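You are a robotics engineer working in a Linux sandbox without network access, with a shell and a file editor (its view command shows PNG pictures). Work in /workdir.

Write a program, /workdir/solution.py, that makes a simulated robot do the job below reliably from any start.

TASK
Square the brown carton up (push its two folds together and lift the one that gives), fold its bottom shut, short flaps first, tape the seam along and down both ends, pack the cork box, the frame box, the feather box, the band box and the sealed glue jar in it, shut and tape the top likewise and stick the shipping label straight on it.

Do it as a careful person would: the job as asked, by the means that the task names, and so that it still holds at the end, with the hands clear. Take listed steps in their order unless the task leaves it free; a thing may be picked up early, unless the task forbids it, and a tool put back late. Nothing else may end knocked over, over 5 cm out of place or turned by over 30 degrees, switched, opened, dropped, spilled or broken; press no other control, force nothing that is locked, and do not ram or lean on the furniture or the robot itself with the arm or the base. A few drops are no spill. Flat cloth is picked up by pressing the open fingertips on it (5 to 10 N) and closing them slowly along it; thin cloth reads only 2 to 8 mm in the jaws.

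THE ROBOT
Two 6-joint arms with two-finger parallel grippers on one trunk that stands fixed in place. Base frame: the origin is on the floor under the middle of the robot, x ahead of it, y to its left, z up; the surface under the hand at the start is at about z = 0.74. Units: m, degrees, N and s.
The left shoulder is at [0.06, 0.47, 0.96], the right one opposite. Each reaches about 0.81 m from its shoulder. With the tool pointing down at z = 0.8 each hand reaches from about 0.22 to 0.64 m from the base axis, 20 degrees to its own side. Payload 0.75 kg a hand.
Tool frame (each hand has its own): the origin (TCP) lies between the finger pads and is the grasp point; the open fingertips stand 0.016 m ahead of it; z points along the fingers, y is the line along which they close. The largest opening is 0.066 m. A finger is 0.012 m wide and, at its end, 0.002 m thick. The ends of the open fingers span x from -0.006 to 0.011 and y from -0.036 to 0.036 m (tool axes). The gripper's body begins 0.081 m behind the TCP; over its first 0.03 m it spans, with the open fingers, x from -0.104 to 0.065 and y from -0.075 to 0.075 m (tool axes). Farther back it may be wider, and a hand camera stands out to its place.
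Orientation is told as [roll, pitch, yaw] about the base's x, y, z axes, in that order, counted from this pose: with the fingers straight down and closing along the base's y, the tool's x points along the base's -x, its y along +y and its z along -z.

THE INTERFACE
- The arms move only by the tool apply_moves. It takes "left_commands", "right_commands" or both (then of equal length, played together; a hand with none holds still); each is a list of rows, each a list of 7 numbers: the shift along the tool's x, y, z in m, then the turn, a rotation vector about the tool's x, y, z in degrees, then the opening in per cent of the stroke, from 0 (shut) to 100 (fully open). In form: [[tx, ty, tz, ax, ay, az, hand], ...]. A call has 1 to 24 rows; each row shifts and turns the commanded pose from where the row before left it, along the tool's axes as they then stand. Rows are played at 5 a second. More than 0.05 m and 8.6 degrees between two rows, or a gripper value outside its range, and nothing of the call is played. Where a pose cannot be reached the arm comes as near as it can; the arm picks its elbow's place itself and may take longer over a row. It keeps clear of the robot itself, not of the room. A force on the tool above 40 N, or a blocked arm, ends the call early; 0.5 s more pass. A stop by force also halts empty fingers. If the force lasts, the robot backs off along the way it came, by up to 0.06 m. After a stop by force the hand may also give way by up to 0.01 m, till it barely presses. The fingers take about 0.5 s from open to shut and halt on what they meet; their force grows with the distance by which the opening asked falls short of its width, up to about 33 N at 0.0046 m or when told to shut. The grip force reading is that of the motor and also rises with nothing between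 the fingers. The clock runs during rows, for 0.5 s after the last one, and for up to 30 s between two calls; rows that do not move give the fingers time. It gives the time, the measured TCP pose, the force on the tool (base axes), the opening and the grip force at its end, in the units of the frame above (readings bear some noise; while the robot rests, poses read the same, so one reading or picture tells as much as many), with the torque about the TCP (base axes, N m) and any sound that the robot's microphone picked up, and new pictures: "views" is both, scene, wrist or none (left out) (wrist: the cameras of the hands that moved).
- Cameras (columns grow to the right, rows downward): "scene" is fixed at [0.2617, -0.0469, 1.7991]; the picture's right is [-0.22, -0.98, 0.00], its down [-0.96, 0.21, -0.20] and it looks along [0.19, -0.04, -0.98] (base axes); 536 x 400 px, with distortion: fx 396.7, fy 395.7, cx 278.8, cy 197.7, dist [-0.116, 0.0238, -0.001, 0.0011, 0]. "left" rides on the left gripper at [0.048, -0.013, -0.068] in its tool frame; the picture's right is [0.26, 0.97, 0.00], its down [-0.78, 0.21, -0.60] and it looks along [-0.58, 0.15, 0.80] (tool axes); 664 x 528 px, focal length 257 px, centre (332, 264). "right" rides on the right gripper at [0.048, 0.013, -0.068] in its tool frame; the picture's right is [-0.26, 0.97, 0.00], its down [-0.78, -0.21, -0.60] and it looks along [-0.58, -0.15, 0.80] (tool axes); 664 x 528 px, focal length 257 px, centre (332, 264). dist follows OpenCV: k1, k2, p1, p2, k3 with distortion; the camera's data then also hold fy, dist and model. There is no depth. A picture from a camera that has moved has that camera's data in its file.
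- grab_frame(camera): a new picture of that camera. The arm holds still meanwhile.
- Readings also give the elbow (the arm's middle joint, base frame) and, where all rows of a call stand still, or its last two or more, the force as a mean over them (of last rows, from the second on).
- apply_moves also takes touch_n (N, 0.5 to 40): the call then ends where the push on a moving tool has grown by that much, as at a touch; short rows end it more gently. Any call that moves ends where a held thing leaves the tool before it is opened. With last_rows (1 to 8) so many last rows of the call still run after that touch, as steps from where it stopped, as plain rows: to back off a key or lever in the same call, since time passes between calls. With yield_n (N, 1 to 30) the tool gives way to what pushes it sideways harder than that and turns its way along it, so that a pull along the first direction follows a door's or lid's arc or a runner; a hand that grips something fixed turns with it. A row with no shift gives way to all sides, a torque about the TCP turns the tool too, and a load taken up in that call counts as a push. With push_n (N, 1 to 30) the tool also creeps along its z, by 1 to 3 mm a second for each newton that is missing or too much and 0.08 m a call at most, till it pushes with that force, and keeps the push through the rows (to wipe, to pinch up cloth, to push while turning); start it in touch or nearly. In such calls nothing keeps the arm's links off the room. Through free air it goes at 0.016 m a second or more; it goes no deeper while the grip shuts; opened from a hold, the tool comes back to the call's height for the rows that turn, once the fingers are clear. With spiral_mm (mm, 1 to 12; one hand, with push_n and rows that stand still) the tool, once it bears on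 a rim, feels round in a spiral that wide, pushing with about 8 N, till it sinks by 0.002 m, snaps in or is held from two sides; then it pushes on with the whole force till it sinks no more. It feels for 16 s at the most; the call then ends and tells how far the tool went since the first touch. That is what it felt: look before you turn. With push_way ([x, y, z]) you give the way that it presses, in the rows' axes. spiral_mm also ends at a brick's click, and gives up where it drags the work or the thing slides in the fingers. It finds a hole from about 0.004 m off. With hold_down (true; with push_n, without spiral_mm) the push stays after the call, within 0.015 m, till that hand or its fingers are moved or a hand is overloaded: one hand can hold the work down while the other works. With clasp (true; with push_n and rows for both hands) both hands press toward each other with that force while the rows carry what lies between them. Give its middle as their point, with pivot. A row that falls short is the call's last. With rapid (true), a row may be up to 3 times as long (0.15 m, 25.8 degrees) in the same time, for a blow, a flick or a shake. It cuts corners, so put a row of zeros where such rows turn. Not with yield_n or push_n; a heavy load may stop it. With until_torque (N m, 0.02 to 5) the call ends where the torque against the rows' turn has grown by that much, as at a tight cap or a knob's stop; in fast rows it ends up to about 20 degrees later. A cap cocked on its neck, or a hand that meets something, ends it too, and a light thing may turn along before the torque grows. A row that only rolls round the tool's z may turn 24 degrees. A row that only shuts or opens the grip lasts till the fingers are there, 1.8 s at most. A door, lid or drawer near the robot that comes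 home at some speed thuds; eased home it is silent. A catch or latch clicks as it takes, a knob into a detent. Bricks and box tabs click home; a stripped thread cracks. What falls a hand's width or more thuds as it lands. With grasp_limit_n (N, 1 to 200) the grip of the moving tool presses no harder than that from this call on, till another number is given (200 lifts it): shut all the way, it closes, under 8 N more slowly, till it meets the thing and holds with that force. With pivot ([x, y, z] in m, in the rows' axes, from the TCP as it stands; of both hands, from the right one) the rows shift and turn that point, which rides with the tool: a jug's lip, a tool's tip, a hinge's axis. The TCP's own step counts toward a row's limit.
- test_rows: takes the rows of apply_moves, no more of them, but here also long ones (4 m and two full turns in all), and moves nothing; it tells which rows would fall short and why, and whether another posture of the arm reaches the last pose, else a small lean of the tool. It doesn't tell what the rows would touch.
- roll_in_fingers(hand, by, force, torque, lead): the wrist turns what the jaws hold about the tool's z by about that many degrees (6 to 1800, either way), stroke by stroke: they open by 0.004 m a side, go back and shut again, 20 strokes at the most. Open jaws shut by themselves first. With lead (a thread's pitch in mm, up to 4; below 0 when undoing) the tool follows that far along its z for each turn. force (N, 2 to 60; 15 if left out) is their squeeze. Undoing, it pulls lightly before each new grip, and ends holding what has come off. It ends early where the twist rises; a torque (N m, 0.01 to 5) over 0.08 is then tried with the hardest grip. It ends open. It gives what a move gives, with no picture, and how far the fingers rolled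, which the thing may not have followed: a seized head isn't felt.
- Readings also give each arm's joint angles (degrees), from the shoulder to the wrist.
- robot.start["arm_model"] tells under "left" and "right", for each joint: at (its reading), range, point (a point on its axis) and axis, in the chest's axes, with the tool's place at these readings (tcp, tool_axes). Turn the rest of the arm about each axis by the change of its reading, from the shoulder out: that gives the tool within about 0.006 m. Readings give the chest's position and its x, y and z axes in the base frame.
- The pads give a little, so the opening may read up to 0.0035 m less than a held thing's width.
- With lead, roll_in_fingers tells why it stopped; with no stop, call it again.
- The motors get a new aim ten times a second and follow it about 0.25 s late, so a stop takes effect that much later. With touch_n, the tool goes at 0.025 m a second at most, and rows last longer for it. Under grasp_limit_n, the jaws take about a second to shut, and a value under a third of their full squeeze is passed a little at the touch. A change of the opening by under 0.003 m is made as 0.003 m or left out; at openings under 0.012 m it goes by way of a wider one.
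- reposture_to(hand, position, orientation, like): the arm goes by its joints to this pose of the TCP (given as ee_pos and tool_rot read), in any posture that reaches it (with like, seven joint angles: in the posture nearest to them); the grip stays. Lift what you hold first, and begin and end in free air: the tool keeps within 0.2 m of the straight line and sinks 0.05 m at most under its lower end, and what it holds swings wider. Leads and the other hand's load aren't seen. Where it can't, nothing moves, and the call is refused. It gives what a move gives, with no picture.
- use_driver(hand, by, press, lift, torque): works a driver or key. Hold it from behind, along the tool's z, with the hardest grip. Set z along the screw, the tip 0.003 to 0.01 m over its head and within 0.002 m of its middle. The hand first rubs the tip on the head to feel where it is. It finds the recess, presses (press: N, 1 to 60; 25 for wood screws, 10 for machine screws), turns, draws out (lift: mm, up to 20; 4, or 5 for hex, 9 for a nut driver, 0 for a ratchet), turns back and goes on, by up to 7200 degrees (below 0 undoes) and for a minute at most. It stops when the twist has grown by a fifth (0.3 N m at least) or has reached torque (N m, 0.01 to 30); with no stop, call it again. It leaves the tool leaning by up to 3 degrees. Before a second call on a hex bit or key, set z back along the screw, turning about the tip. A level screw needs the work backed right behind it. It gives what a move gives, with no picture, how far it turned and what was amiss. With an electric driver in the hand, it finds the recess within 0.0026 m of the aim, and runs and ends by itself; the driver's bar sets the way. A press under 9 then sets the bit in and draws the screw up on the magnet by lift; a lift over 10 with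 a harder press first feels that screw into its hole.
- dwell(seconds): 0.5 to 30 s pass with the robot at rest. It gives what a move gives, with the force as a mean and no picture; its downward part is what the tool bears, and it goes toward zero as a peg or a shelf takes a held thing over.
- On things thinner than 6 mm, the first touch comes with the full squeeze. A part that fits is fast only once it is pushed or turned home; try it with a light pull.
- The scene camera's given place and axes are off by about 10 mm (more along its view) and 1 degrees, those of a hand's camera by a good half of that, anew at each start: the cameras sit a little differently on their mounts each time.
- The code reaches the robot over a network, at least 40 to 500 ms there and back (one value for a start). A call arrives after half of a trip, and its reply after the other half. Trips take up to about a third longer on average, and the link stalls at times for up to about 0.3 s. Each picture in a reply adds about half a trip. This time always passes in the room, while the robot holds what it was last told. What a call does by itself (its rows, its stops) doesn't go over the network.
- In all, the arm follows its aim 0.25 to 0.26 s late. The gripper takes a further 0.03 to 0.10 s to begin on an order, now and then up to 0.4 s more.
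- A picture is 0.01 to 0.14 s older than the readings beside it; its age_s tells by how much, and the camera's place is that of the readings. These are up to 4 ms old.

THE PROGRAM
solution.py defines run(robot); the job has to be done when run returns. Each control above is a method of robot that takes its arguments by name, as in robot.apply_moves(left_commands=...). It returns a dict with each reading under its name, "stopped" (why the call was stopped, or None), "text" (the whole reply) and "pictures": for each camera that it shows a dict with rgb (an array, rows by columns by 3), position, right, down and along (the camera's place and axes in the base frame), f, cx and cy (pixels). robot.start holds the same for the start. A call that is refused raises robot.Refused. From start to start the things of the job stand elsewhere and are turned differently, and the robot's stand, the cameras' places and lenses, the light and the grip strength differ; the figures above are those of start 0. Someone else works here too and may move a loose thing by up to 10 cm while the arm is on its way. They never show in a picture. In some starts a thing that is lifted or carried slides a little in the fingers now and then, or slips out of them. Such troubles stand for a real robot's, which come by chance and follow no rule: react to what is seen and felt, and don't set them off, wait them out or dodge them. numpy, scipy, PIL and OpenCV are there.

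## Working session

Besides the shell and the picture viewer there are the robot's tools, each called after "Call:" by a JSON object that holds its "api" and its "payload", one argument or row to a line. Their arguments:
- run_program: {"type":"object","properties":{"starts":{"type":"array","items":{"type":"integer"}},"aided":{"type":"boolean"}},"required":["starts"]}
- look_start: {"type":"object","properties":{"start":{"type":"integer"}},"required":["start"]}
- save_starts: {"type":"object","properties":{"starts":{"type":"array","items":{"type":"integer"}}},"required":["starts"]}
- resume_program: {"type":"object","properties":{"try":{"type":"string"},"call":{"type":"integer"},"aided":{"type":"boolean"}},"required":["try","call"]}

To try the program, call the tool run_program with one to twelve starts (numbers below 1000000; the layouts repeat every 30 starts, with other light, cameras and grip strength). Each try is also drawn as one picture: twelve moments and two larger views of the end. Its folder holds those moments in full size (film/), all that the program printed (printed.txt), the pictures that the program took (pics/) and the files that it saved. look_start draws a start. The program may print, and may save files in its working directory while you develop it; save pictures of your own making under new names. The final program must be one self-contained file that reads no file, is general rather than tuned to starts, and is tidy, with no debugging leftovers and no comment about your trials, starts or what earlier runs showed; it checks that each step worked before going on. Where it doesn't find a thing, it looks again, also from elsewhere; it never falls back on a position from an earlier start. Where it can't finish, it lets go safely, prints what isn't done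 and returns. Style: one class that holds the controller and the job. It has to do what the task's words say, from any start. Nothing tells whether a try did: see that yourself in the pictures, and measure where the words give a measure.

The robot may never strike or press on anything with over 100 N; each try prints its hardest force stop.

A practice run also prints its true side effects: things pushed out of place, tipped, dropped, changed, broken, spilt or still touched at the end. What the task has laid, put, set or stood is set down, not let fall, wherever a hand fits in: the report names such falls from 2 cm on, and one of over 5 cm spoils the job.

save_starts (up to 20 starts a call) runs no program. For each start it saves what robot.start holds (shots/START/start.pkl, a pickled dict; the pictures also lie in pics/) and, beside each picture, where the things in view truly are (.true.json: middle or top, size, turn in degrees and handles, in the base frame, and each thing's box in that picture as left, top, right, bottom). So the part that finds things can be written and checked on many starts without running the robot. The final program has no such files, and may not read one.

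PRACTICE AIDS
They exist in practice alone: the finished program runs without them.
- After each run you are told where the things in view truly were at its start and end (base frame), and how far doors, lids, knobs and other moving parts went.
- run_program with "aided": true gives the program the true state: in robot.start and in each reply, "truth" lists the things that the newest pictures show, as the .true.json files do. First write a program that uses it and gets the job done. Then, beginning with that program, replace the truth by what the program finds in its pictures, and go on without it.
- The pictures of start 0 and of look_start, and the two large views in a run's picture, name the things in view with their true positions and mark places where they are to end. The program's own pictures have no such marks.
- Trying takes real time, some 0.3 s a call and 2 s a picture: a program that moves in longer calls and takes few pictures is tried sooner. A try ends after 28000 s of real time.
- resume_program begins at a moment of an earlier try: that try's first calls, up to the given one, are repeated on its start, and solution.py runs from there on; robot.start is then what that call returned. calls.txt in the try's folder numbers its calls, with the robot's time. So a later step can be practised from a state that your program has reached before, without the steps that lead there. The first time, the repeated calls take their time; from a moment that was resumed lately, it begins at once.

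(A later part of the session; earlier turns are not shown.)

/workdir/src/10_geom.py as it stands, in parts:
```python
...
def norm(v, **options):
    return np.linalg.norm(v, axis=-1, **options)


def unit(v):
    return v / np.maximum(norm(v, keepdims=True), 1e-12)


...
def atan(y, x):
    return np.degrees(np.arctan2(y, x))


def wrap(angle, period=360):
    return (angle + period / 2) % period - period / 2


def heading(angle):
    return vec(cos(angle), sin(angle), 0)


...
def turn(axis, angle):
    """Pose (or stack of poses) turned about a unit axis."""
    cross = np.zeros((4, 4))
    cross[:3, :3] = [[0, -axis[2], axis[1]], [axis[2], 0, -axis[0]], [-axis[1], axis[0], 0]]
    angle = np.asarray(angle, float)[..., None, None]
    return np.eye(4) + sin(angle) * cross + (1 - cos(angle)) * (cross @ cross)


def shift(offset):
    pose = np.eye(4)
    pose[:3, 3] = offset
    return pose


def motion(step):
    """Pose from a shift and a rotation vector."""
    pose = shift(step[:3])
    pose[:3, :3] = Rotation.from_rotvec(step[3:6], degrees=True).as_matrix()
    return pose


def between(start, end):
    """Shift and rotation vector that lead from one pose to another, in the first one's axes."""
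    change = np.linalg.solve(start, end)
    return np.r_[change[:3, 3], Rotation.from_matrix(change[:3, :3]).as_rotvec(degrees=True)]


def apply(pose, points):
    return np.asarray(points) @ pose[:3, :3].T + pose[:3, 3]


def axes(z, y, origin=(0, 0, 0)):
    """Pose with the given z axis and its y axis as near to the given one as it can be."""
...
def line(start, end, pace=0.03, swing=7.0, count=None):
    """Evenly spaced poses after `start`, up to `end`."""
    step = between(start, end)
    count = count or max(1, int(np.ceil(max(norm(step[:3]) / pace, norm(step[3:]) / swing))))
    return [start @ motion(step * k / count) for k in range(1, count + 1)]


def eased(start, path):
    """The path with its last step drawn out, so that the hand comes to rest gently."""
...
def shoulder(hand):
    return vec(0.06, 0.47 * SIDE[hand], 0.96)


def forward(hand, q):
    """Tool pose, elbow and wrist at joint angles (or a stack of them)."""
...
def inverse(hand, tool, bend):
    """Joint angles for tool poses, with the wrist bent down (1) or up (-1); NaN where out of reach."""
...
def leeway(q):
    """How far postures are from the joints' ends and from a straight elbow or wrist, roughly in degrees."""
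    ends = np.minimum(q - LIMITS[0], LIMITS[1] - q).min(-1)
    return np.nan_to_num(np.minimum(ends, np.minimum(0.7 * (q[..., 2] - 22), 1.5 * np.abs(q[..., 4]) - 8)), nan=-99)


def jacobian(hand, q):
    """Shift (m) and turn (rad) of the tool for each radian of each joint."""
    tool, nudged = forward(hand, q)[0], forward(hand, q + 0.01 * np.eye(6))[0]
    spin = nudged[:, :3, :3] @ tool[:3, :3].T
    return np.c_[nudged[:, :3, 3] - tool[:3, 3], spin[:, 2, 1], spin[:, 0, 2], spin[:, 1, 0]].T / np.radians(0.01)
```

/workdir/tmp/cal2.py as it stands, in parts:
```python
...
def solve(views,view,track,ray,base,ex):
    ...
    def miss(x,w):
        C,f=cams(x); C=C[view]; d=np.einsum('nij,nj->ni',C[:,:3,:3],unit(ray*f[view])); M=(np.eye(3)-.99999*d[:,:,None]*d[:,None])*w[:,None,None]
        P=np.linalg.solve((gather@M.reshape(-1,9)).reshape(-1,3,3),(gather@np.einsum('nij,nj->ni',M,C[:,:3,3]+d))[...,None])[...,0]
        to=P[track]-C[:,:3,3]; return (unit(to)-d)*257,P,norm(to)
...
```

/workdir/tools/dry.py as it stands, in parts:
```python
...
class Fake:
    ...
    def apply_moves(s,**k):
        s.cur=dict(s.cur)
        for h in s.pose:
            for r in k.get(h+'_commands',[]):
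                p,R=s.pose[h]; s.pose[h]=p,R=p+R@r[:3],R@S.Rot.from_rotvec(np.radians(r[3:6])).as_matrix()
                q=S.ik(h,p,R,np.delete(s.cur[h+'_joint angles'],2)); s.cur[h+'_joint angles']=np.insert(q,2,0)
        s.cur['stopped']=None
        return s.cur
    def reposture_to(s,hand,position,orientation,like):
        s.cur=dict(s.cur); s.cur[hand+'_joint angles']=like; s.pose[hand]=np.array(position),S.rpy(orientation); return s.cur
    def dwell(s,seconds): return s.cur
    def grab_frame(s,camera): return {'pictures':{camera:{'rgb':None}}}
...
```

View /workdir/tmp/a.png

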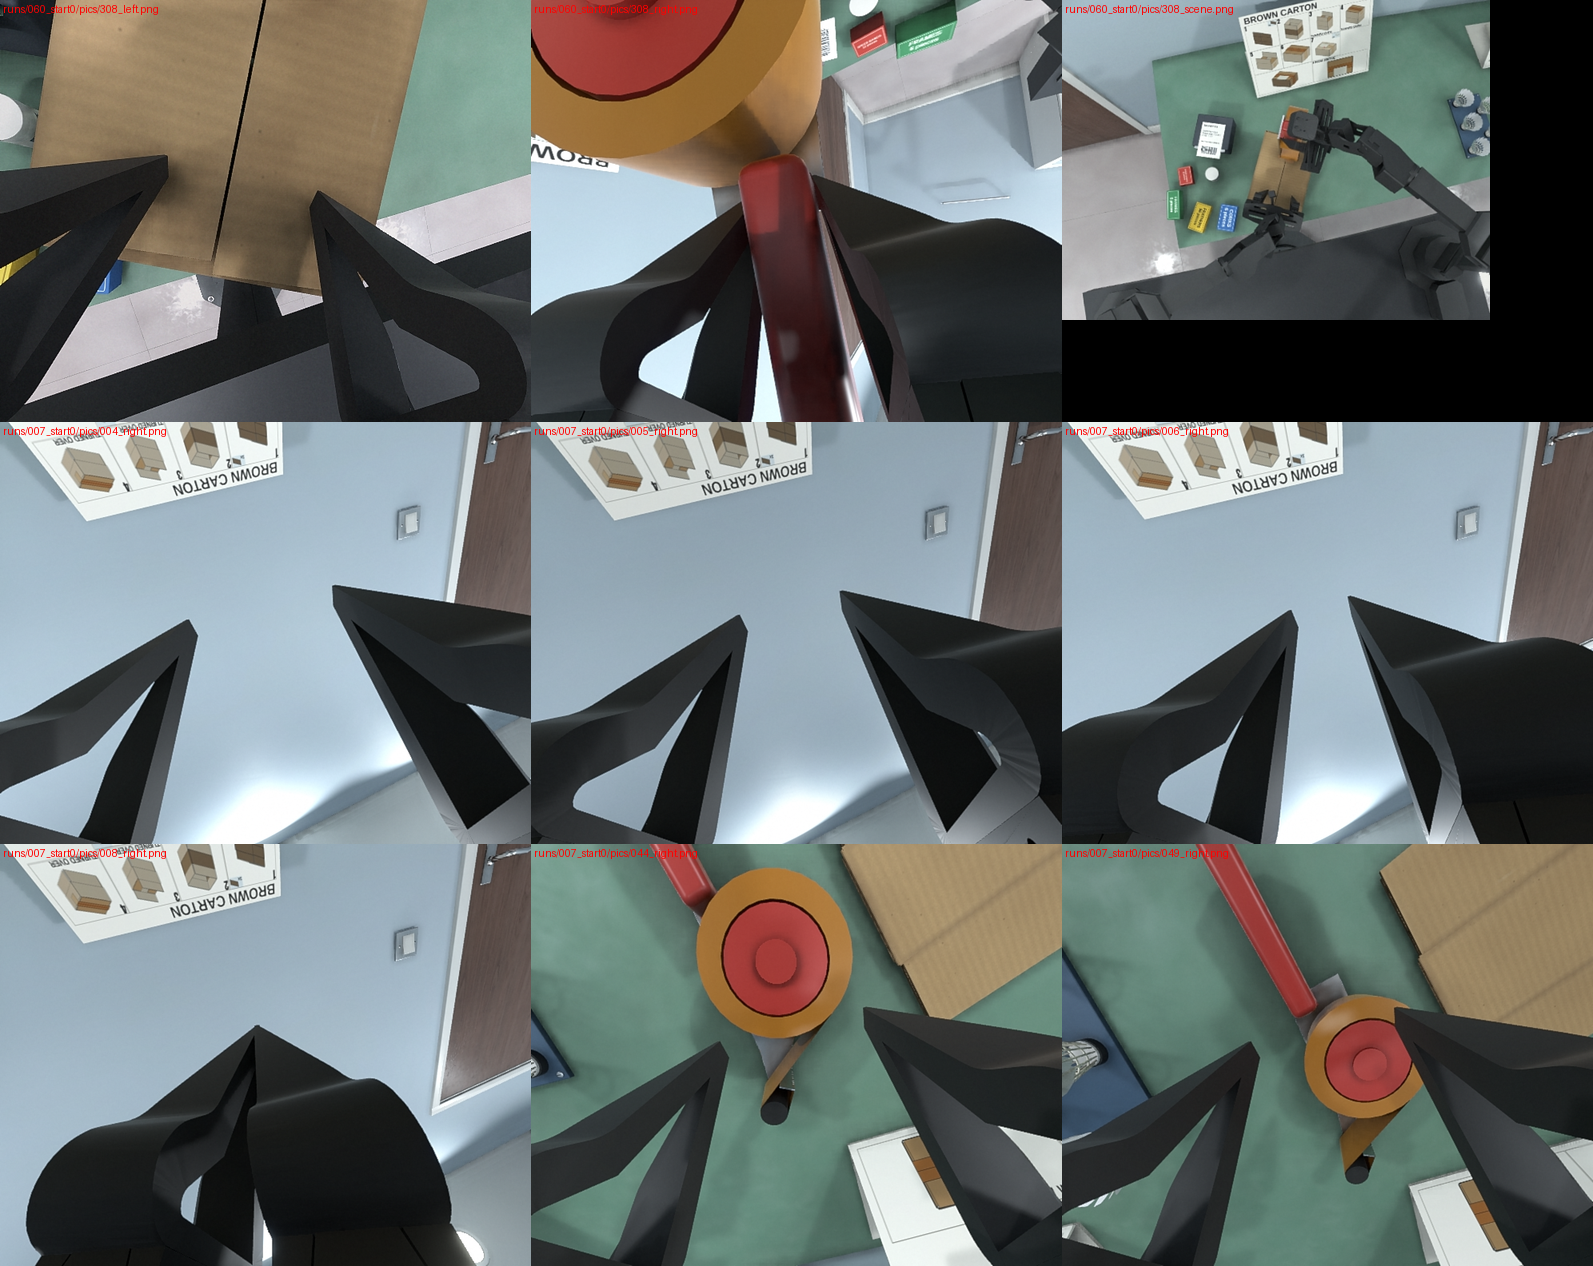

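```bash
cd /workdir; df -h . | tail -1; du -sh runs; cat > src/20_shapes.py <<'EOF'

def block(centre, size):
    """A box, as the matrix that maps the cube from -1 to 1 onto it."""
    return shift(centre) @ np.diag([*np.divide(size, 2), 1])


def drum(centre, radius, height, count=8):
    """An upright cylinder made of boxes."""
    slab = block((0, 0, 0), (2 * radius, 2 * radius * np.tan(np.pi / 2 / count), height))
    return shift(centre) @ turn(Z, np.arange(count) * 180 / count) @ slab


def edge_points(boxes, spacing):
    """Points along the edges of boxes: for each its box, its place in the cube and its edge's axis."""
    index, places, along = [], [], []
    for k, axis in itertools.product(range(len(boxes)), range(3)):
        count = int(np.ceil(2 * norm(boxes[k, :3, axis]) / spacing))
        grid = np.meshgrid((2 * np.arange(count) + 1) / count - 1, (-1, 1), (-1, 1))
        places.append(np.roll(np.reshape(grid, (3, -1)).T, axis, 1))
        index += [k] * 4 * count
        along += [axis] * 4 * count
    return np.array(index), np.c_[np.vstack(places), np.ones(len(index))], np.array(along)


def on_boxes(boxes, index, places):
    return np.einsum('nij,nj->ni', boxes[index, :3], places)


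def wireframe(boxes, spacing=0.025):
    """Evenly thinned points on the edges of boxes."""
    points = on_boxes(boxes, *edge_points(boxes, spacing / 3)[:2])
    points = points[np.argsort(-norm(points - points.mean(0)))]
    return points[np.unique(np.round(points / spacing), axis=0, return_index=True)[1]]


def distance(points, boxes):
    """Signed distance of each point from each box."""
    half = np.linalg.norm(boxes[:, :3, :3], axis=1)
    ways = boxes[:, :3, :3] / half[:, None]
    local = np.tensordot(points, ways, (-1, 1)) - np.einsum('ki,kij->kj', boxes[:, :3, 3], ways)
    beyond = np.abs(local) - half
    return norm(np.maximum(beyond, 0)) + np.minimum(beyond.max(-1), 0)


def cast(origin, rays, boxes):
    """How far each ray runs, in its own lengths, till it meets one of the boxes."""
    back = np.linalg.inv(boxes)
    start = back[:, :3, :3] @ origin + back[:, :3, 3]
    way = np.tensordot(rays, back[:, :3, :3], (-1, 2)) + 1e-12
    enter, leave = ((-np.sign(way) - start) / way).max(-1), ((np.sign(way) - start) / way).min(-1)
    return np.where((enter < leave) & (enter > 0), enter, np.inf).min(-1)


def hand_spheres(opening):
    """Spheres (x, y, z, radius) that fill the fingers, their rail, the cameras and the wrist."""
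    finger = [(0.004, 0.004, 0.0, 0.009), (-0.009, 0.007, -0.001, 0.011), (-0.024, 0.01, -0.003, 0.015),
              (-0.044, 0.013, -0.008, 0.02), (-0.064, 0.013, -0.006, 0.01)]
    spheres = [(x, side * (opening / 2 + r), z, r) for z, r, *xs in finger for x in xs for side in (1, -1)]
    spheres += [(x, y, -0.092, 0.016) for y in np.linspace(-0.06, 0.06, 7) for x in (-0.01, 0.01)]
    spheres += [(0.05, 0, -0.082, 0.02), (-0.05, 0, -0.13, 0.018)]
    spheres += [(x, y, z, 0.02) for x, z in ((-0.1, -0.115), (-0.08, -0.128), (-0.105, -0.135))
                for y in (-0.008, 0.008)]
    return np.array(spheres + [(-0.008, 0, z, 0.036) for z in (-0.125, -0.16, -0.2)])


def arm_spheres(hand, q, carried):
    """Centres and radii of spheres round an arm and what it carries, for a stack of postures."""
    tool, elbow, wrist = forward(hand, q)
    centres = carried[:, :3] @ np.swapaxes(tool[:, :3, :3], 1, 2) + tool[:, None, :3, 3]
    links = [np.linspace(wrist, elbow, 8, axis=1), np.linspace(elbow, shoulder(hand), 6, axis=1)]
    return np.concatenate([centres, *links], 1), np.r_[carried[:, 3], np.full(14, 0.04)]


# Colours as ranges of hue, saturation and value, once the picture is balanced on the table's green.
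TABLE_GREEN = vec(0.3825, 0.5, 0.435)
COLOURS = {
    'table': ((115, 175), (0.13, 0.34), (0.12, 9)),
    'card': ((25, 43), (0.27, 1), (0.1, 9)),
    'tape': ((22, 41), (0.54, 1), (0.1, 9)),
    'red': ((-15, 15), (0.35, 1), (0.1, 9)),
    'yellow': ((42, 62), (0.42, 1), (0.1, 9)),
    'green': ((120, 160), (0.35, 1), (0.08, 9)),
    'blue': ((200, 230), (0.36, 1), (0.1, 9)),
    'white': ((-180, 360), (-1, 0.12), (0.36, 9)),
}

# The things of the job, each in its own frame.
CARTON, GUN, LABEL, FEEDER = 'carton', 'tape gun', 'shipping label', 'label feeder'
CORKS, FRAMES, FEATHERS, BANDS, JAR = 'cork box', 'frame box', 'feather box', 'band box', 'glue jar'
GOODS = {CORKS: ('blue', vec(0.084, 0.055, 0.027)), FRAMES: ('green', vec(0.095, 0.042, 0.04)),
         FEATHERS: ('yellow', vec(0.09, 0.05, 0.03)), BANDS: ('red', vec(0.06, 0.045, 0.029)),
         JAR: ('white', vec(0.044, 0.044, 0.038))}
SHAPES = {name: {colour: block((0, 0, 0), size)[None]} for name, (colour, size) in GOODS.items()}
SHAPES[JAR] = {'white': drum((0, 0, 0), 0.022, 0.038)}
SHAPES[LABEL] = {'white': block((0, 0, 0), (0.114, 0.076, 0.0004))[None]}
SHAPES[FEEDER] = {None: block((0.027, 0, -0.0385), (0.118, 0.12, 0.074))[None]}
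# The gun's origin is the middle of its roller; x runs from the handle to the roller, y toward the roll.
SHAPES[GUN] = {
    'tape': drum((-0.107, 0.0595, 0), 0.055, 0.048, 14),
    'red': np.array([block((-0.2275, 0.0315, 0), (0.131, 0.022, 0.03)),
                     *drum((-0.107, 0.0595, 0.024), 0.036, 0.002, 10)]),
    None: np.array([block((-0.03, 0.01, 0), (0.085, 0.045, 0.05))]),
}
RESTING = {GUN: 0.029, LABEL: 0.075, CARTON: 0.006, **{name: size[2] / 2 for name, (_, size) in GOODS.items()}}
ROLLER = 0.0125

# The carton's x runs along its length and its z toward the end that is being worked on.
LENGTH, WIDTH, BOARD, FLAP = 0.21, 0.15, 0.0035, 0.0755
LONG_HINGE, SHORT_HINGE = 0.0505, 0.047


def carton_panels(bends):
    """Walls and flaps; `bends` holds the angle between the walls, then the four upper and four lower folds."""
    panels = []
    for k, angle in enumerate((0, bends[0], 180, 180 + bends[0])):
        sign = 1 if k in (1, 2) else -1
        span, hinge = (WIDTH, SHORT_HINGE) if k % 2 else (LENGTH, LONG_HINGE)
        middle = sign * (LENGTH * X if k % 2 else WIDTH * heading(bends[0])) / 2
        wall = shift(middle) @ turn(Z, angle) @ shift(-BOARD / 2 * Y)
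        panels.append(wall @ block((0, 0, 0), (span, BOARD, 2 * hinge)))
        for end, fold in ((1, bends[1 + k]), (-1, bends[5 + k])):
            flap = block(end * FLAP / 2 * Z, (span - 0.004, BOARD, FLAP))
            panels.append(wall @ shift(end * hinge * Z) @ turn(X, -end * fold) @ flap)
    return np.array(panels)

EOF
cat > src/30_image.py <<'EOF'

def project(view, points):
    """Pixels of points in a view; NaN for those well outside its field."""
    local = (points - view['pose'][:3, 3]) @ view['pose'][:3, :3]
    flat = local[..., :2] / np.where(local[..., 2:] > 0.01, local[..., 2:], np.nan)
    x, y = flat[..., 0], flat[..., 1]
    k1, k2, p1, p2, k3 = view['lens']
    r = np.where(x * x + y * y < 4, x * x + y * y, np.nan)
    gain = 1 + r * (k1 + r * (k2 + r * k3))
    bent = np.stack([x * gain + 2 * p1 * x * y + p2 * (r + 2 * x * x),
                     y * gain + 2 * p2 * x * y + p1 * (r + 2 * y * y)], -1)
    return bent * view['matrix'].diagonal()[:2] + view['matrix'][:2, 2]


def unproject(view, pixels):
    """Points at unit depth, in the camera's axes, for pixels."""
    flat = cv2.undistortPoints(np.asarray(pixels, float).reshape(-1, 1, 2), view['matrix'], view['lens'])[:, 0]
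    return np.c_[flat, np.ones(len(flat))]


def sample(image, pixels):
    """An image's values at a 2-D array of pixels."""
    return cv2.remap(image, np.nan_to_num(pixels).astype(np.float32), None, cv2.INTER_LINEAR,
                     borderMode=cv2.BORDER_REPLICATE)


def tinted(view, colour):
    """How surely each pixel has a colour, from 0 to 1."""
    if colour not in view:
        balanced = cv2.GaussianBlur((view['rgb'] * view['gains']).astype(np.float32), (0, 0), 0.6)
        hsv = cv2.cvtColor(balanced, cv2.COLOR_RGB2HSV)
        hsv[..., 0] = (hsv[..., 0] + 60) % 360 - 60
        low, high = np.array(COLOURS[colour], np.float32).T
        inside = np.minimum(hsv - low, high - hsv) / np.float32([4, 0.04, 0.04])
        view[colour] = np.clip(inside.min(-1) + 0.5, 0, 1)
    return view[colour]


def in_sight(view, points, screens):
    """Which points lie in the picture with neither an arm nor one of the boxes `screens` before them."""
    pixels, eye = project(view, points), view['pose'][:3, 3]
    seen = ((pixels > 3) & (pixels < np.subtract(view['rgb'].shape[1::-1], 4))).all(-1)
    centres, radii = view['arms']
    rays = points[seen] - eye
    along = unit(rays) @ (centres - eye).T
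    hidden = (along > 0) & (along < norm(rays)[:, None]) & (norm(centres - eye) ** 2 - along ** 2 < radii ** 2)
    seen[seen] = ~hidden.any(1) & (cast(eye, rays, screens) > 1 - 0.003 / norm(rays))
    return seen


def outline(view, boxes, samples, screens):
    """Those edge points that lie on the boxes' visible outline: indices, pixels and outward normals."""
    index, places, along = samples
    points, eye = on_boxes(boxes, index, places), view['pose'][:3, 3]
    chosen = np.flatnonzero(in_sight(view, points, screens))
    points, ways = points[chosen], unit(boxes[index[chosen], :3, along[chosen]])
    across = unit(np.cross(points - eye, ways)) * 0.0002
    free, free_behind = (np.isinf(cast(eye, points + sign * across - eye, boxes)) for sign in (1, -1))
    pixels = project(view, points)
    normals = unit((project(view, points + 0.0002 * ways) - pixels)[:, ::-1] * (1, -1))
    outward = np.sign(((project(view, points + across) - pixels) * normals).sum(1)) * np.where(free, 1, -1)
    keep = free != free_behind
    return chosen[keep], pixels[keep], (normals * outward[:, None])[keep]


def nearest_edges(view, colour, pixels, normals, reach):
    """How far along each normal the patch of a colour ends, in pixels, and how clear that end is."""
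    steps = np.arange(-reach - 3, reach + 3.1, 0.5)
    track = pixels[:, None] + steps[:, None] * normals[:, None]
    rgb = sample(view['rgb'], track).astype(np.float32)
    member = cv2.blur(sample(tinted(view, colour), track), (3, 1))
    slope = norm(rgb[:, 2:] - rgb[:, :-2])
    contrast = np.minimum(norm(rgb[:, 9:-3] - rgb[:, 3:-9]) / 15, 1)
    clarity = member[:, 3:-9] * (1 - 0.7 * member[:, 9:-3]) * contrast
    best = np.argmax(clarity * np.exp(-0.7 * (steps[6:-6] / reach) ** 2), 1)
    rows, window = np.arange(len(best)), best[:, None] + 6 + np.arange(-4, 5)
    weights = slope[rows[:, None], window - 1] ** 4 + 1e-6
    return (weights * steps[window]).sum(1) / weights.sum(1), clarity[rows, best]


def blobs(view, colour, height):
    """Where the largest patches of a colour lie, if they are at a height."""
    mask = cv2.morphologyEx((tinted(view, colour) > 0.5).astype(np.uint8), cv2.MORPH_CLOSE, np.ones((3, 3)))
    _, _, stats, centres = cv2.connectedComponentsWithStats(cv2.erode(mask, np.ones((5, 5))))
    if len(centres) < 2:
        return np.zeros((0, 3))
    rays = unproject(view, centres[1:][np.argsort(-stats[1:, cv2.CC_STAT_AREA])[:12]]) @ view['pose'][:3, :3].T
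    rays, eye = rays[rays[:, 2] < -0.2], view['pose'][:3, 3]
    return eye + rays * (height - eye[2]) / rays[:, 2:]


def feature_tracks(views):
    """Features seen in three or more views: the view, the track and the ray of each sighting."""
    spots, looks, links = [], [], []
    for view in views:
        detector = cv2.SIFT_create(1500, contrastThreshold=0.02, enable_precise_upscale=True)
        keys, look = detector.detectAndCompute(cv2.cvtColor(view['rgb'], cv2.COLOR_RGB2GRAY), None)
        spots.append(unproject(view, [key.pt for key in keys]))
        looks.append(np.sqrt(look / look.sum(1, keepdims=True)))
    first = np.cumsum([0] + [len(s) for s in spots])
    for i, j in itertools.combinations(range(len(views)), 2):
        likeness = looks[i] @ looks[j].T
        match, rows = likeness.argmax(1), np.arange(len(likeness))
        best = likeness[rows, match]
        mutual = best >= likeness.max(0)[match]
        likeness[rows, match] = 0
        pairs = rows[mutual & (1 - best < 0.56 * (1 - likeness.max(1))) & (norm(spots[i] - spots[j][match]) > 0.01)]
        if len(pairs) >= 15:
            _, fits = cv2.findEssentialMat(spots[i][pairs, :2], spots[j][match[pairs], :2], np.eye(3),
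                                           cv2.RANSAC, 0.999, 0.004)
            if fits is not None and fits.sum() >= 15:
                pairs = pairs[fits[:, 0] > 0]
                links.append([first[i] + pairs, first[j] + match[pairs]])
    if len(links) < len(views):
        raise RuntimeError('the cameras see too little to check their places')
    ends = np.hstack(links)
    track = connected_components(sparse.coo_matrix((np.ones(ends.shape[1]), ends), (first[-1],) * 2))[1]
    seen_in = np.repeat(np.arange(len(views)), np.diff(first))
    counts = sparse.coo_matrix((np.ones(len(track)), (track, seen_in))).toarray()
    keep = ((counts.sum(1) >= 3) & (counts.max(1) == 1))[track]
    return seen_in[keep], np.unique(track[keep], return_inverse=True)[1], unit(np.vstack(spots))[keep]


def triangulate(cameras, track, rays, weights):
    """The tracks' points, and for each sighting its miss (rad) and its distance."""
    gather = sparse.csr_matrix((weights, (track, np.arange(len(track)))))
    eyes, ways = cameras[:, :3, 3], np.einsum('nij,nj->ni', cameras[:, :3, :3], rays)
    across = np.eye(3) - 0.99999 * ways[:, :, None] * ways[:, None]
    pull = gather @ np.einsum('nij,nj->ni', across, eyes + ways)
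    points = np.linalg.solve((gather @ across.reshape(-1, 9)).reshape(-1, 3, 3), pull[..., None])[..., 0]
    return points, unit(points[track] - eyes) - ways, norm(points[track] - eyes)

EOF
cat > src/40_motion.py <<'EOF'

class CartonPacker:
    """Drives both arms, keeps track of the things on the table and does the job."""

    def __init__(self, robot):
        self.robot = robot
        self.reply = robot.start
        self.random = np.random.default_rng(0)
        # What the calibration finds.
        self.offset = {hand: np.zeros(6) for hand in HANDS}
        self.base = {hand: np.eye(4) for hand in HANDS}
        self.mount = {camera: np.eye(4) for camera in (*HANDS, 'scene')}
        self.gains = {camera: np.ones(3) / 255 for camera in self.mount}
        # What each arm has been told.
        self.sent = {hand: self.read_pose(hand) for hand in HANDS}
        self.aim = {hand: self.joints(hand) for hand in HANDS}
        self.drift, self.strain, self.bias = ({hand: np.zeros(6) for hand in HANDS} for _ in range(3))
        self.force = {hand: np.zeros(3) for hand in HANDS}
        self.opening = {hand: STROKE for hand in HANDS}
        self.sounds = ''
        # The room.
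        self.table = 0.74
        self.edges = vec(0.2, 0.3)
        self.fixtures = [block((0, 0, 0.8), (0.374, 1.2, 0.07))]
        self.unknown = [block((0.6, 0, 0.8), (0.8, 2, 0.12)), block((0.85, 0, 0.9), (0.34, 2, 0.3))]
        self.place = {}
        self.held = {}
        self.bends = np.r_[2.0, np.zeros(8)]
        self.packed = []

    # ------------------------------------------------------------------ readings

    def read_pose(self, hand):
        pose = shift(self.reply[hand + '_ee_pos'])
        pose[:3, :3] = Rotation.from_euler('xyz', self.reply[hand + '_tool_rot'], degrees=True).as_matrix()
        return pose @ turn(Y, 180)

    def joints(self, hand):
        """True joint angles; the pose reading is finer than the joint readings wherever the two agree."""
        coarse = np.delete(np.array(self.reply[hand + '_joint angles'], float), 2)
        fine = inverse(hand, self.read_pose(hand), 1 if coarse[4] > 0 else -1)
        return (fine if np.abs(fine - coarse).max() < 1 else coarse) + self.offset[hand]

    def tool(self, hand):
        """Where the tool truly is."""
        return self.base[hand] @ forward(hand, self.joints(hand))[0]

    def goal(self, hand):
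        """Where the tool is meant to be."""
        return self.base[hand] @ forward(hand, self.aim[hand])[0]

    def posture(self, hand, poses, bend=None):
        return inverse(hand, np.linalg.inv(self.base[hand]) @ poses, bend or np.sign(self.aim[hand][4]))

    def gap(self, hand):
        return self.reply[hand + '_grip_width']

    # ------------------------------------------------------------------ moving

    def command(self, hand, q, force):
        """The pose to send for the joints to rest at q with a force, despite their give and their friction."""
        tool, _, wrist = forward(hand, q)
        name, grip = self.held.get(hand, (None, None))
        lever = tool[:3, :3] @ (grip[:3, 3] if name == GUN else FINGERTIP)
        wrench = np.r_[force, np.cross(lever, force)]
        if name == GUN:
            wrench += 3 * np.r_[Z, np.cross(0.36 * lever, Z)]
        strain = jacobian(hand, q).T @ wrench / STIFFNESS + self.bias[hand]
        travel = q - self.aim[hand] + strain - self.strain[hand]
        self.aim[hand], self.strain[hand] = q, strain
        self.drift[hand] = np.clip(self.drift[hand] + travel / 0.15, -1, 1)
        stretch = norm(((wrist + tool[:3, 3]) / 2 - shoulder(hand))[:2]) - 0.4
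        sag = vec(-0.2, -0.1 + 2.7 * stretch, 0.25, 0.55, 0.1, -0.2)
        friction = vec(0.1, 0.9 + 1.8 * stretch + 0.15 * (name == GUN), 0.35, 0.3, 0.35, 0.15)
        return forward(hand, q - self.offset[hand] + friction * self.drift[hand] - sag + strain)[0]

    def play(self, paths, forces=None, **options):
        """Leads hands through poses, five a second, while their push goes over to `forces`."""
        count = max(map(len, paths.values()))
        postures = {hand: self.posture(hand, np.array([*path] + [path[-1]] * (count - len(path))))
                    for hand, path in paths.items()}
        for hand, q in postures.items():
            jump = np.abs(np.diff([self.aim[hand], *q], axis=0)).max()
            if not (((q > LIMITS[0] - 3) & (q < LIMITS[1] + 3)).all() and jump < 90):
                raise RuntimeError(f'the {hand} arm cannot reach')
        pushes = {hand: np.linspace(self.force[hand], (forces or {}).get(hand, self.force[hand]), count + 1)[1:]
                  for hand in paths}
        rows = [{hand: self.sent[hand] for hand in paths}]
        for k in range(count):
            last, poses = rows[-1], {hand: self.command(hand, postures[hand][k], pushes[hand][k]) for hand in paths}
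            parts = max(len(line(last[hand], poses[hand], 0.045, 8)) for hand in paths)
            rows += [dict(zip(paths, row)) for row in zip(*(line(last[h], poses[h], count=parts) for h in paths))]
        self.force.update({hand: push[-1] for hand, push in pushes.items()})
        self.send(rows[1:], **options)

    def send(self, rows, **options):
        """Sends poses as relative rows, in as many calls as it takes."""
        while rows:
            commands = {hand + '_commands': [] for hand in rows[0]}
            for row in rows[:24]:
                for hand, pose in row.items():
                    step = [*between(self.sent[hand], pose), 100 * min(self.opening[hand] / STROKE, 1)]
                    commands[hand + '_commands'].append([float(value) for value in step])
                    self.sent[hand] = pose
            self.reply = self.robot.apply_moves(**commands, **options)
            self.sounds += ' '.join(re.findall(r'heard:.*', self.reply['text']))
            stopped, played = self.reply['stopped'], 24
            if stopped or 'out of reach' in self.reply['text']:
                self.sent = {hand: self.read_pose(hand) for hand in HANDS}
                row = re.search(r'row (\d+)', self.reply['text'])
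                if not (row and 'held thing' in (stopped or '')) or any(map(self.has_lost, HANDS)):
                    self.forget_aims()
                    raise RuntimeError(f'a move ended early ({stopped or "out of reach"})')
                # A flap that slides off the fingers is reported as a thing let go: carry on from there.
                played = min(int(row[1]), len(rows))
                onward = [line(self.sent[hand], pose, count=4) for hand, pose in rows[played - 1].items()]
                rows[played:played] = [dict(zip(rows[0], poses)) for poses in zip(*onward)]
            rows = rows[played:]

    def forget_aims(self):
        """Takes the arms as they stand."""
        for hand in HANDS:
            self.aim[hand], self.force[hand] = self.joints(hand), np.zeros(3)
            self.drift[hand], self.strain[hand], self.bias[hand] = np.zeros((3, 6))

    def has_lost(self, hand):
        name = self.held.get(hand, (None,))[0]
        return name is not None and self.gap(hand) < {LABEL: -1, CARTON: 0.0006}.get(name, 0.012)

    def go(self, hand, target, pace=0.03, swing=7.0, force=None):
        start = self.goal(hand)
        self.play({hand: eased(start, line(start, target, pace, swing))}, None if force is None else {hand: force})

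    def go_by(self, hand, offset, pace=0.03):
        self.go(hand, shift(offset) @ self.goal(hand), pace)

    def go_both(self, targets, pace=0.02, swing=6.0, forces=None):
        count = max(len(line(self.goal(hand), pose, pace, swing)) for hand, pose in targets.items())
        self.play({hand: line(self.goal(hand), pose, count=count) for hand, pose in targets.items()}, forces)

    def press(self, hand, force, rows=5):
        self.play({hand: [self.goal(hand)] * rows}, {hand: force})

    def grip(self, hand, opening, **options):
        self.opening[hand] = opening
        self.play({hand: [self.goal(hand)] * 3}, **options)

    def trim(self, *hands):
        """Makes up for what free arms stand off their aims."""
        for hand in hands:
            self.bias[hand] = np.clip(self.bias[hand] + self.aim[hand] - self.joints(hand), -2.5, 2.5)
        self.play({hand: [self.goal(hand)] * 2 for hand in hands})

    def wait(self, seconds):
        self.reply = self.robot.dwell(seconds=seconds)

    # ------------------------------------------------------------------ keeping clear

    def pose_of(self, name):
        for hand, (held, grip) in self.held.items():
            if held == name:
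                return self.tool(hand) @ grip
        return self.place[name]

    def parts(self, name, bends=None):
        """A thing's boxes by their colour, in its own frame."""
        return {'card': carton_panels(self.bends if bends is None else bends)} if name == CARTON else SHAPES[name]

    def body(self, name):
        return np.concatenate(list(self.parts(name).values()))

    def obstacles(self, skip=()):
        things = [self.pose_of(name) @ self.body(name) for name in self.place if name not in skip]
        return np.concatenate([self.fixtures + self.unknown, *things])

    def carried(self, hand, opening=None):
        """Spheres round a hand and what it holds, in the tool's frame."""
        spheres = hand_spheres(self.opening[hand] if opening is None else opening)
        if hand in self.held:
            name, grip = self.held[hand]
            points = wireframe(grip @ self.body(name))
            spheres = np.vstack([spheres, np.c_[points, np.full(len(points), 0.002)]])
        return spheres

    def gauge(self, hand, opening=None, skip=()):
        """A function that gives, for postures, the room to each obstacle, to the table and to the other arm."""
        other = LEFT if hand == RIGHT else RIGHT
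        boxes = self.obstacles([*skip, *(name for name, _ in self.held.values())])
        carried = self.carried(hand, opening)
        (others,), other_radii = arm_spheres(other, self.aim[other][None], self.carried(other))

        def room(q):
            centres, radii = arm_spheres(hand, q, carried)
            squares = (centres ** 2).sum(-1)[..., None] + (others ** 2).sum(-1) - 2 * centres @ others.T
            apart = (np.sqrt(np.abs(squares)) - other_radii).min(-1) + (1 if other in skip else -0.012)
            above = centres[..., 2] - self.table + (np.arange(len(radii)) < 20) * ('table' in skip)
            return (np.dstack([distance(centres, boxes), above, apart]) - radii[:, None]).min(1)
        return room

    def choose(self, hand, paths, costs=0.0, opening=None, skip=(), bend=1, enough=14):
        """Index and margin (degrees or millimetres) of the path that is easiest to reach and keeps clearest."""
        q = self.posture(hand, np.array(paths), bend)
        jumps = np.abs(np.diff(q, axis=1, prepend=q[:, :1])).max((1, 2))
        margins = np.where(jumps > 150, -99, np.minimum(leeway(q).min(1), enough))
        costs, room = costs + np.zeros(len(q)), self.gauge(hand, opening, (*skip, 'table'))
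        best = None
        for k in np.argsort(costs - margins, kind='stable')[:400]:
            if best is not None and margins[k] - costs[k] <= margins[best] - costs[best]:
                break
            if margins[k] > -99:
                margins[k] = min(margins[k], 1000 * room(q[k]).min())
            if best is None or margins[k] - costs[k] > margins[best] - costs[best]:
                best = k
        return best, margins[best]

    def route(self, hand, end):
        """Postures through which the arm gets to `end` with room to spare."""
        start, room = self.aim[hand], self.gauge(hand)
        ends = np.array([start, end])
        tight, tools = room(ends), forward(hand, ends)[0][:, :3, 3]

        def free(a, b):
            q = np.linspace(a, b, int(np.abs((b - a) * (1, 1, 1, 0.4, 0.5, 0.4)).max() / 2) + 2)
            away = norm(forward(hand, q)[0][:, None, :3, 3] - tools)
            need = np.minimum((tight - 0.003 + 0.12 * np.maximum(away[..., None] - 0.03, 0)).min(1), 0.03)
            return all((room(q[k::4]) > need[k::4]).all() for k in range(min(4, len(q))))

        if free(start, end):
            return [end]
        trees = [[[start]], [[end]]]
        for k in range(500):
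            spread = vec(12, 10, 12, 15, 15, 20) * (0.5 + k / 100)
            via = start + (end - start) * self.random.choice([0, 0.5, 1]) + self.random.normal(size=6) * spread
            via[1] -= spread[1]
            if leeway(via) < 4 or via[4] * start[4] < 0 or room(via[None]).min() < min(0.02, tight.min()):
                continue
            links = [next((branch + [via] for branch in tree[:1] + tree[:0:-1][:3] if free(branch[-1], via)), None)
                     for tree in trees]
            if all(links):
                return links[0][1:] + links[1][-2::-1]
            for tree, link in zip(trees, links):
                if link:
                    tree.append(link)
        raise RuntimeError(f'the {hand} arm finds no free way')

    def travel(self, hand, end):
        """Takes an arm through free air to a posture."""
        self.bias[hand] = np.zeros(6)
        if end[4] * self.aim[hand][4] < 0:
            raised = vec(10, -20, 95, 0, -25 * np.sign(end[4]), 0)
            self.travel(hand, raised)
            read = raised * (1, 1, 1, 1, -1, 1) - self.offset[hand]
            self.sent[hand] = pose = forward(hand, read)[0]
            angles = Rotation.from_matrix((pose @ turn(Y, 180))[:3, :3]).as_euler('xyz', degrees=True)
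            self.reply = self.robot.reposture_to(hand=hand, position=pose[:3, 3].tolist(),
                                                 orientation=angles.tolist(), like=np.insert(read, 2, 0).tolist())
            self.aim[hand] = read + self.offset[hand]
        path, start = [], self.aim[hand]
        pace = 0.025 if hand in self.held else 0.038
        for stop in self.route(hand, end):
            poses = forward(hand, np.linspace(start, stop, 11))[0]
            steps = np.array([between(a, b) for a, b in zip(poses, poses[1:])]) * 10
            count = max(norm(steps[:, :3]).max() / pace, norm(steps[:, 3:]).max() / 7, np.abs(stop - start).max() / 12)
            poses = self.base[hand] @ forward(hand, np.linspace(start, stop, int(count) + 2))[0]
            path, start = path + eased(poses[0], poses[1:]), stop
        self.play({hand: path})

    def move(self, hand, target, opening=None, bend=1):
        """Takes a tool through free air to a pose."""
        end = self.posture(hand, target, bend)
        if leeway(end) < -3:
            raise RuntimeError(f'the {hand} arm cannot reach')
        if opening is not None:
            self.opening[hand] = opening
        self.travel(hand, end)

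    def park(self, *hands):
        for hand in hands:
            self.move(hand, axes(-Z, Y, (0.3, 0.6 * SIDE[hand], 1.05)))

EOF
cat > src/50_vision.py <<'EOF'
    # ------------------------------------------------------------------ seeing

    def look(self, *cameras):
        """New views from cameras, taken with the arms at rest."""
        hands = [hand for hand in HANDS if hand in cameras]
        if hands:
            self.play({hand: [self.goal(hand)] for hand in hands}, views='both' if 'scene' in cameras else 'wrist')
        pictures = (self.reply if hands else self.robot.grab_frame(camera='scene'))['pictures']
        views = []
        for camera in cameras:
            shot = pictures[camera]
            told = axes(vec(*shot['along']), vec(*shot['down']), shot['position'])
            views.append(self.situate({
                'camera': camera, 'rgb': np.asarray(shot['rgb'], np.uint8), 'lens': vec(*shot.get('dist', [0] * 5)),
                'matrix': np.array([[shot['f'], 0, shot['cx'] - 0.5],
                                    [0, shot.get('fy', shot['f']), shot['cy'] - 0.5], [0, 0, 1]]),
                'told': told if camera == 'scene' else np.linalg.solve(self.read_pose(camera), told),
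                'read': {hand: self.joints(hand) - self.offset[hand] for hand in HANDS},
                'gaps': {hand: self.gap(hand) for hand in HANDS}}))
        return views

    def camera_pose(self, view):
        camera = view['camera']
        pose = view['told'] @ self.mount[camera]
        if camera == 'scene':
            return pose
        return self.base[camera] @ forward(camera, view['read'][camera] + self.offset[camera])[0] @ pose

    def situate(self, view):
        """Adds the camera's true pose, its colour balance and the arms' places to a view."""
        arms = [arm_spheres(hand, (view['read'][hand] + self.offset[hand])[None], hand_spheres(view['gaps'][hand]))
                for hand in HANDS]
        centres, radii = np.vstack([arm[0][0] for arm in arms]), 1.3 * np.hstack([arm[1] for arm in arms]) + 0.006
        pose = self.camera_pose(view)
        outside = norm(centres - pose[:3, 3]) > radii + 0.01
        return {**view, 'pose': pose, 'gains': self.gains[view['camera']], 'arms': (centres[outside], radii[outside])}

    def aim_camera(self, hand, target, bearing, slope=55, away=0.28):
        """Brings a hand's camera to where it sees a point over the fingers, from about that bearing and slope."""
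        shot = self.robot.start['pictures'][hand]
        sight = unit(vec(-0.2, 0.08 * SIDE[hand], 1))
        poses, costs = [], []
        for swing, rise, stretch, roll in itertools.product((0, 25, -25, 50, -50, 80, -80), (0, 12, -12, -24),
                                                            (1, 1.3, 1.7), range(-90, 91, 30)):
            way = dip(-heading(bearing + swing), min(slope + rise, 88))
            pose = axes(way, np.cross(Z, way), target - way * away * stretch) @ turn(Z, roll)
            poses.append([pose @ np.linalg.inv(axes(sight, Y, (0.048, -0.012 * SIDE[hand], -0.068)))])
            costs.append(0.1 * abs(swing) + 0.2 * abs(rise) + 12 * (stretch - 1) + 0.02 * abs(roll))
        self.move(hand, poses[self.choose(hand, poses, np.array(costs), enough=30)[0]][0])

    def calibrate(self):
        """Finds the joints' offsets and the cameras' true places from many views of the table."""
        self.park(*HANDS)
        views = self.look('scene')
        for hand in HANDS:
            room, postures = self.gauge(hand), []
            while len(postures) < 13:
                point = self.random.uniform((0.28, -0.1, 0.94), (0.55, 0.45, 1.1)) * (1, SIDE[hand], 1)
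                target = self.random.uniform((0.45, -0.2, 0.76), (0.7, 0.15, 0.76))
                roll = self.random.uniform(-30, 30) + 14 * (len(postures) - 6)
                q = self.posture(hand, axes(target - point, Y, point) @ turn(Z, roll) @ turn(Y, 25), 1)
                if leeway(q) > 14 and room(q[None]).min() > 0.05:
                    postures.append(q)
            for q in postures:
                self.travel(hand, q)
                views += self.look(hand)
            self.park(hand)
        points = self.adjust(views)
        for camera in self.gains:
            pixels = np.vstack([view['rgb'][tinted(view, 'table') > 0.5] for view in views if view['camera'] == camera])
            self.gains[camera] = TABLE_GREEN / pixels.mean(0)
        return [self.situate({key: view[key] for key in view if key != 'table'}) for view in views], points

    def adjust(self, views):
        """Fits the arms' and cameras' errors to the features that the views share; gives the features' places."""
        seen_in, track, rays = feature_tracks(views)
        arm = np.r_[1, 1, 1, 2, 2, 3, [0.005] * 3, [0.6] * 3, [0.003] * 3, 0.4, 0.4, 0]
        spread = np.r_[arm, arm, 0.01, 0.01, 0.02, 1, 1, 1]

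        def solve(x, weights):
            errors = x * spread
            for hand, (offset, mount, base) in zip(HANDS, errors[:36].reshape(2, 3, 6)):
                self.offset[hand], self.mount[hand] = offset, motion(mount)
                self.base[hand] = shift(shoulder(hand)) @ motion(base) @ shift(-shoulder(hand))
            self.mount['scene'] = motion(errors[36:])
            return triangulate(np.array([self.camera_pose(view) for view in views])[seen_in], track, rays, weights)

        x, weights = np.zeros(len(spread)), np.ones(len(track))
        for tolerance in 0.004 * vec(30, 20, 10, 6, 4, 3, 2, 1.5, 1, 1, 1, 1):
            for _ in range(4):
                _, miss, depth = solve(x, weights)
                trust = 1 / (1 + (norm(miss) / tolerance) ** 2)
                weights = (trust / np.maximum(depth, 0.1)) ** 2
            scale, miss = trust[:, None] / (1.5 * tolerance), solve(x, weights)[1]
            slopes = np.array([((solve(x + 0.01 * e, weights)[1] - miss) * scale).ravel() * 100 for e in np.eye(len(x))])
            x -= np.linalg.solve(slopes @ slopes.T + np.eye(len(x)), slopes @ (miss * scale).ravel() + x)
        points, miss, _ = solve(x, weights)
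        if np.median(norm(miss)) > 0.003:
            raise RuntimeError('the views do not agree on where the cameras are')
        return points[np.bincount(track, norm(miss) < 0.003) >= 4]

    def fit(self, name, views, pose, spread, frame=None, reaches=(0.03, 0.02, 0.012, 0.006, 0.004, 0.003)):
        """Fits a thing's outline to views; gives the share of it that is confirmed, its pose and its bends.

        `spread` tells how far each of these may be off: shift and turn in `frame`, then the carton's bends.
        """
        spread = np.pad(np.asarray(spread, float), (0, 15 - len(spread)))
        free = np.flatnonzero(spread)
        frame = shift(pose[:3, 3]) if frame is None else frame
        inner, others = np.linalg.solve(frame, pose), self.obstacles([name])

        def model(x):
            step = np.zeros(15)
            step[free] = x * spread[free]
            moved, bends = frame @ motion(step) @ inner, self.bends + step[6:]
            return {colour: moved @ boxes for colour, boxes in self.parts(name, bends).items()}, moved, bends

        x, share = np.zeros(len(free)), 0.0
        samples = {colour: edge_points(boxes, 0.009 if name in (CARTON, GUN) else 0.005)
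                   for colour, boxes in self.parts(name).items() if colour}
        for reach in reaches:
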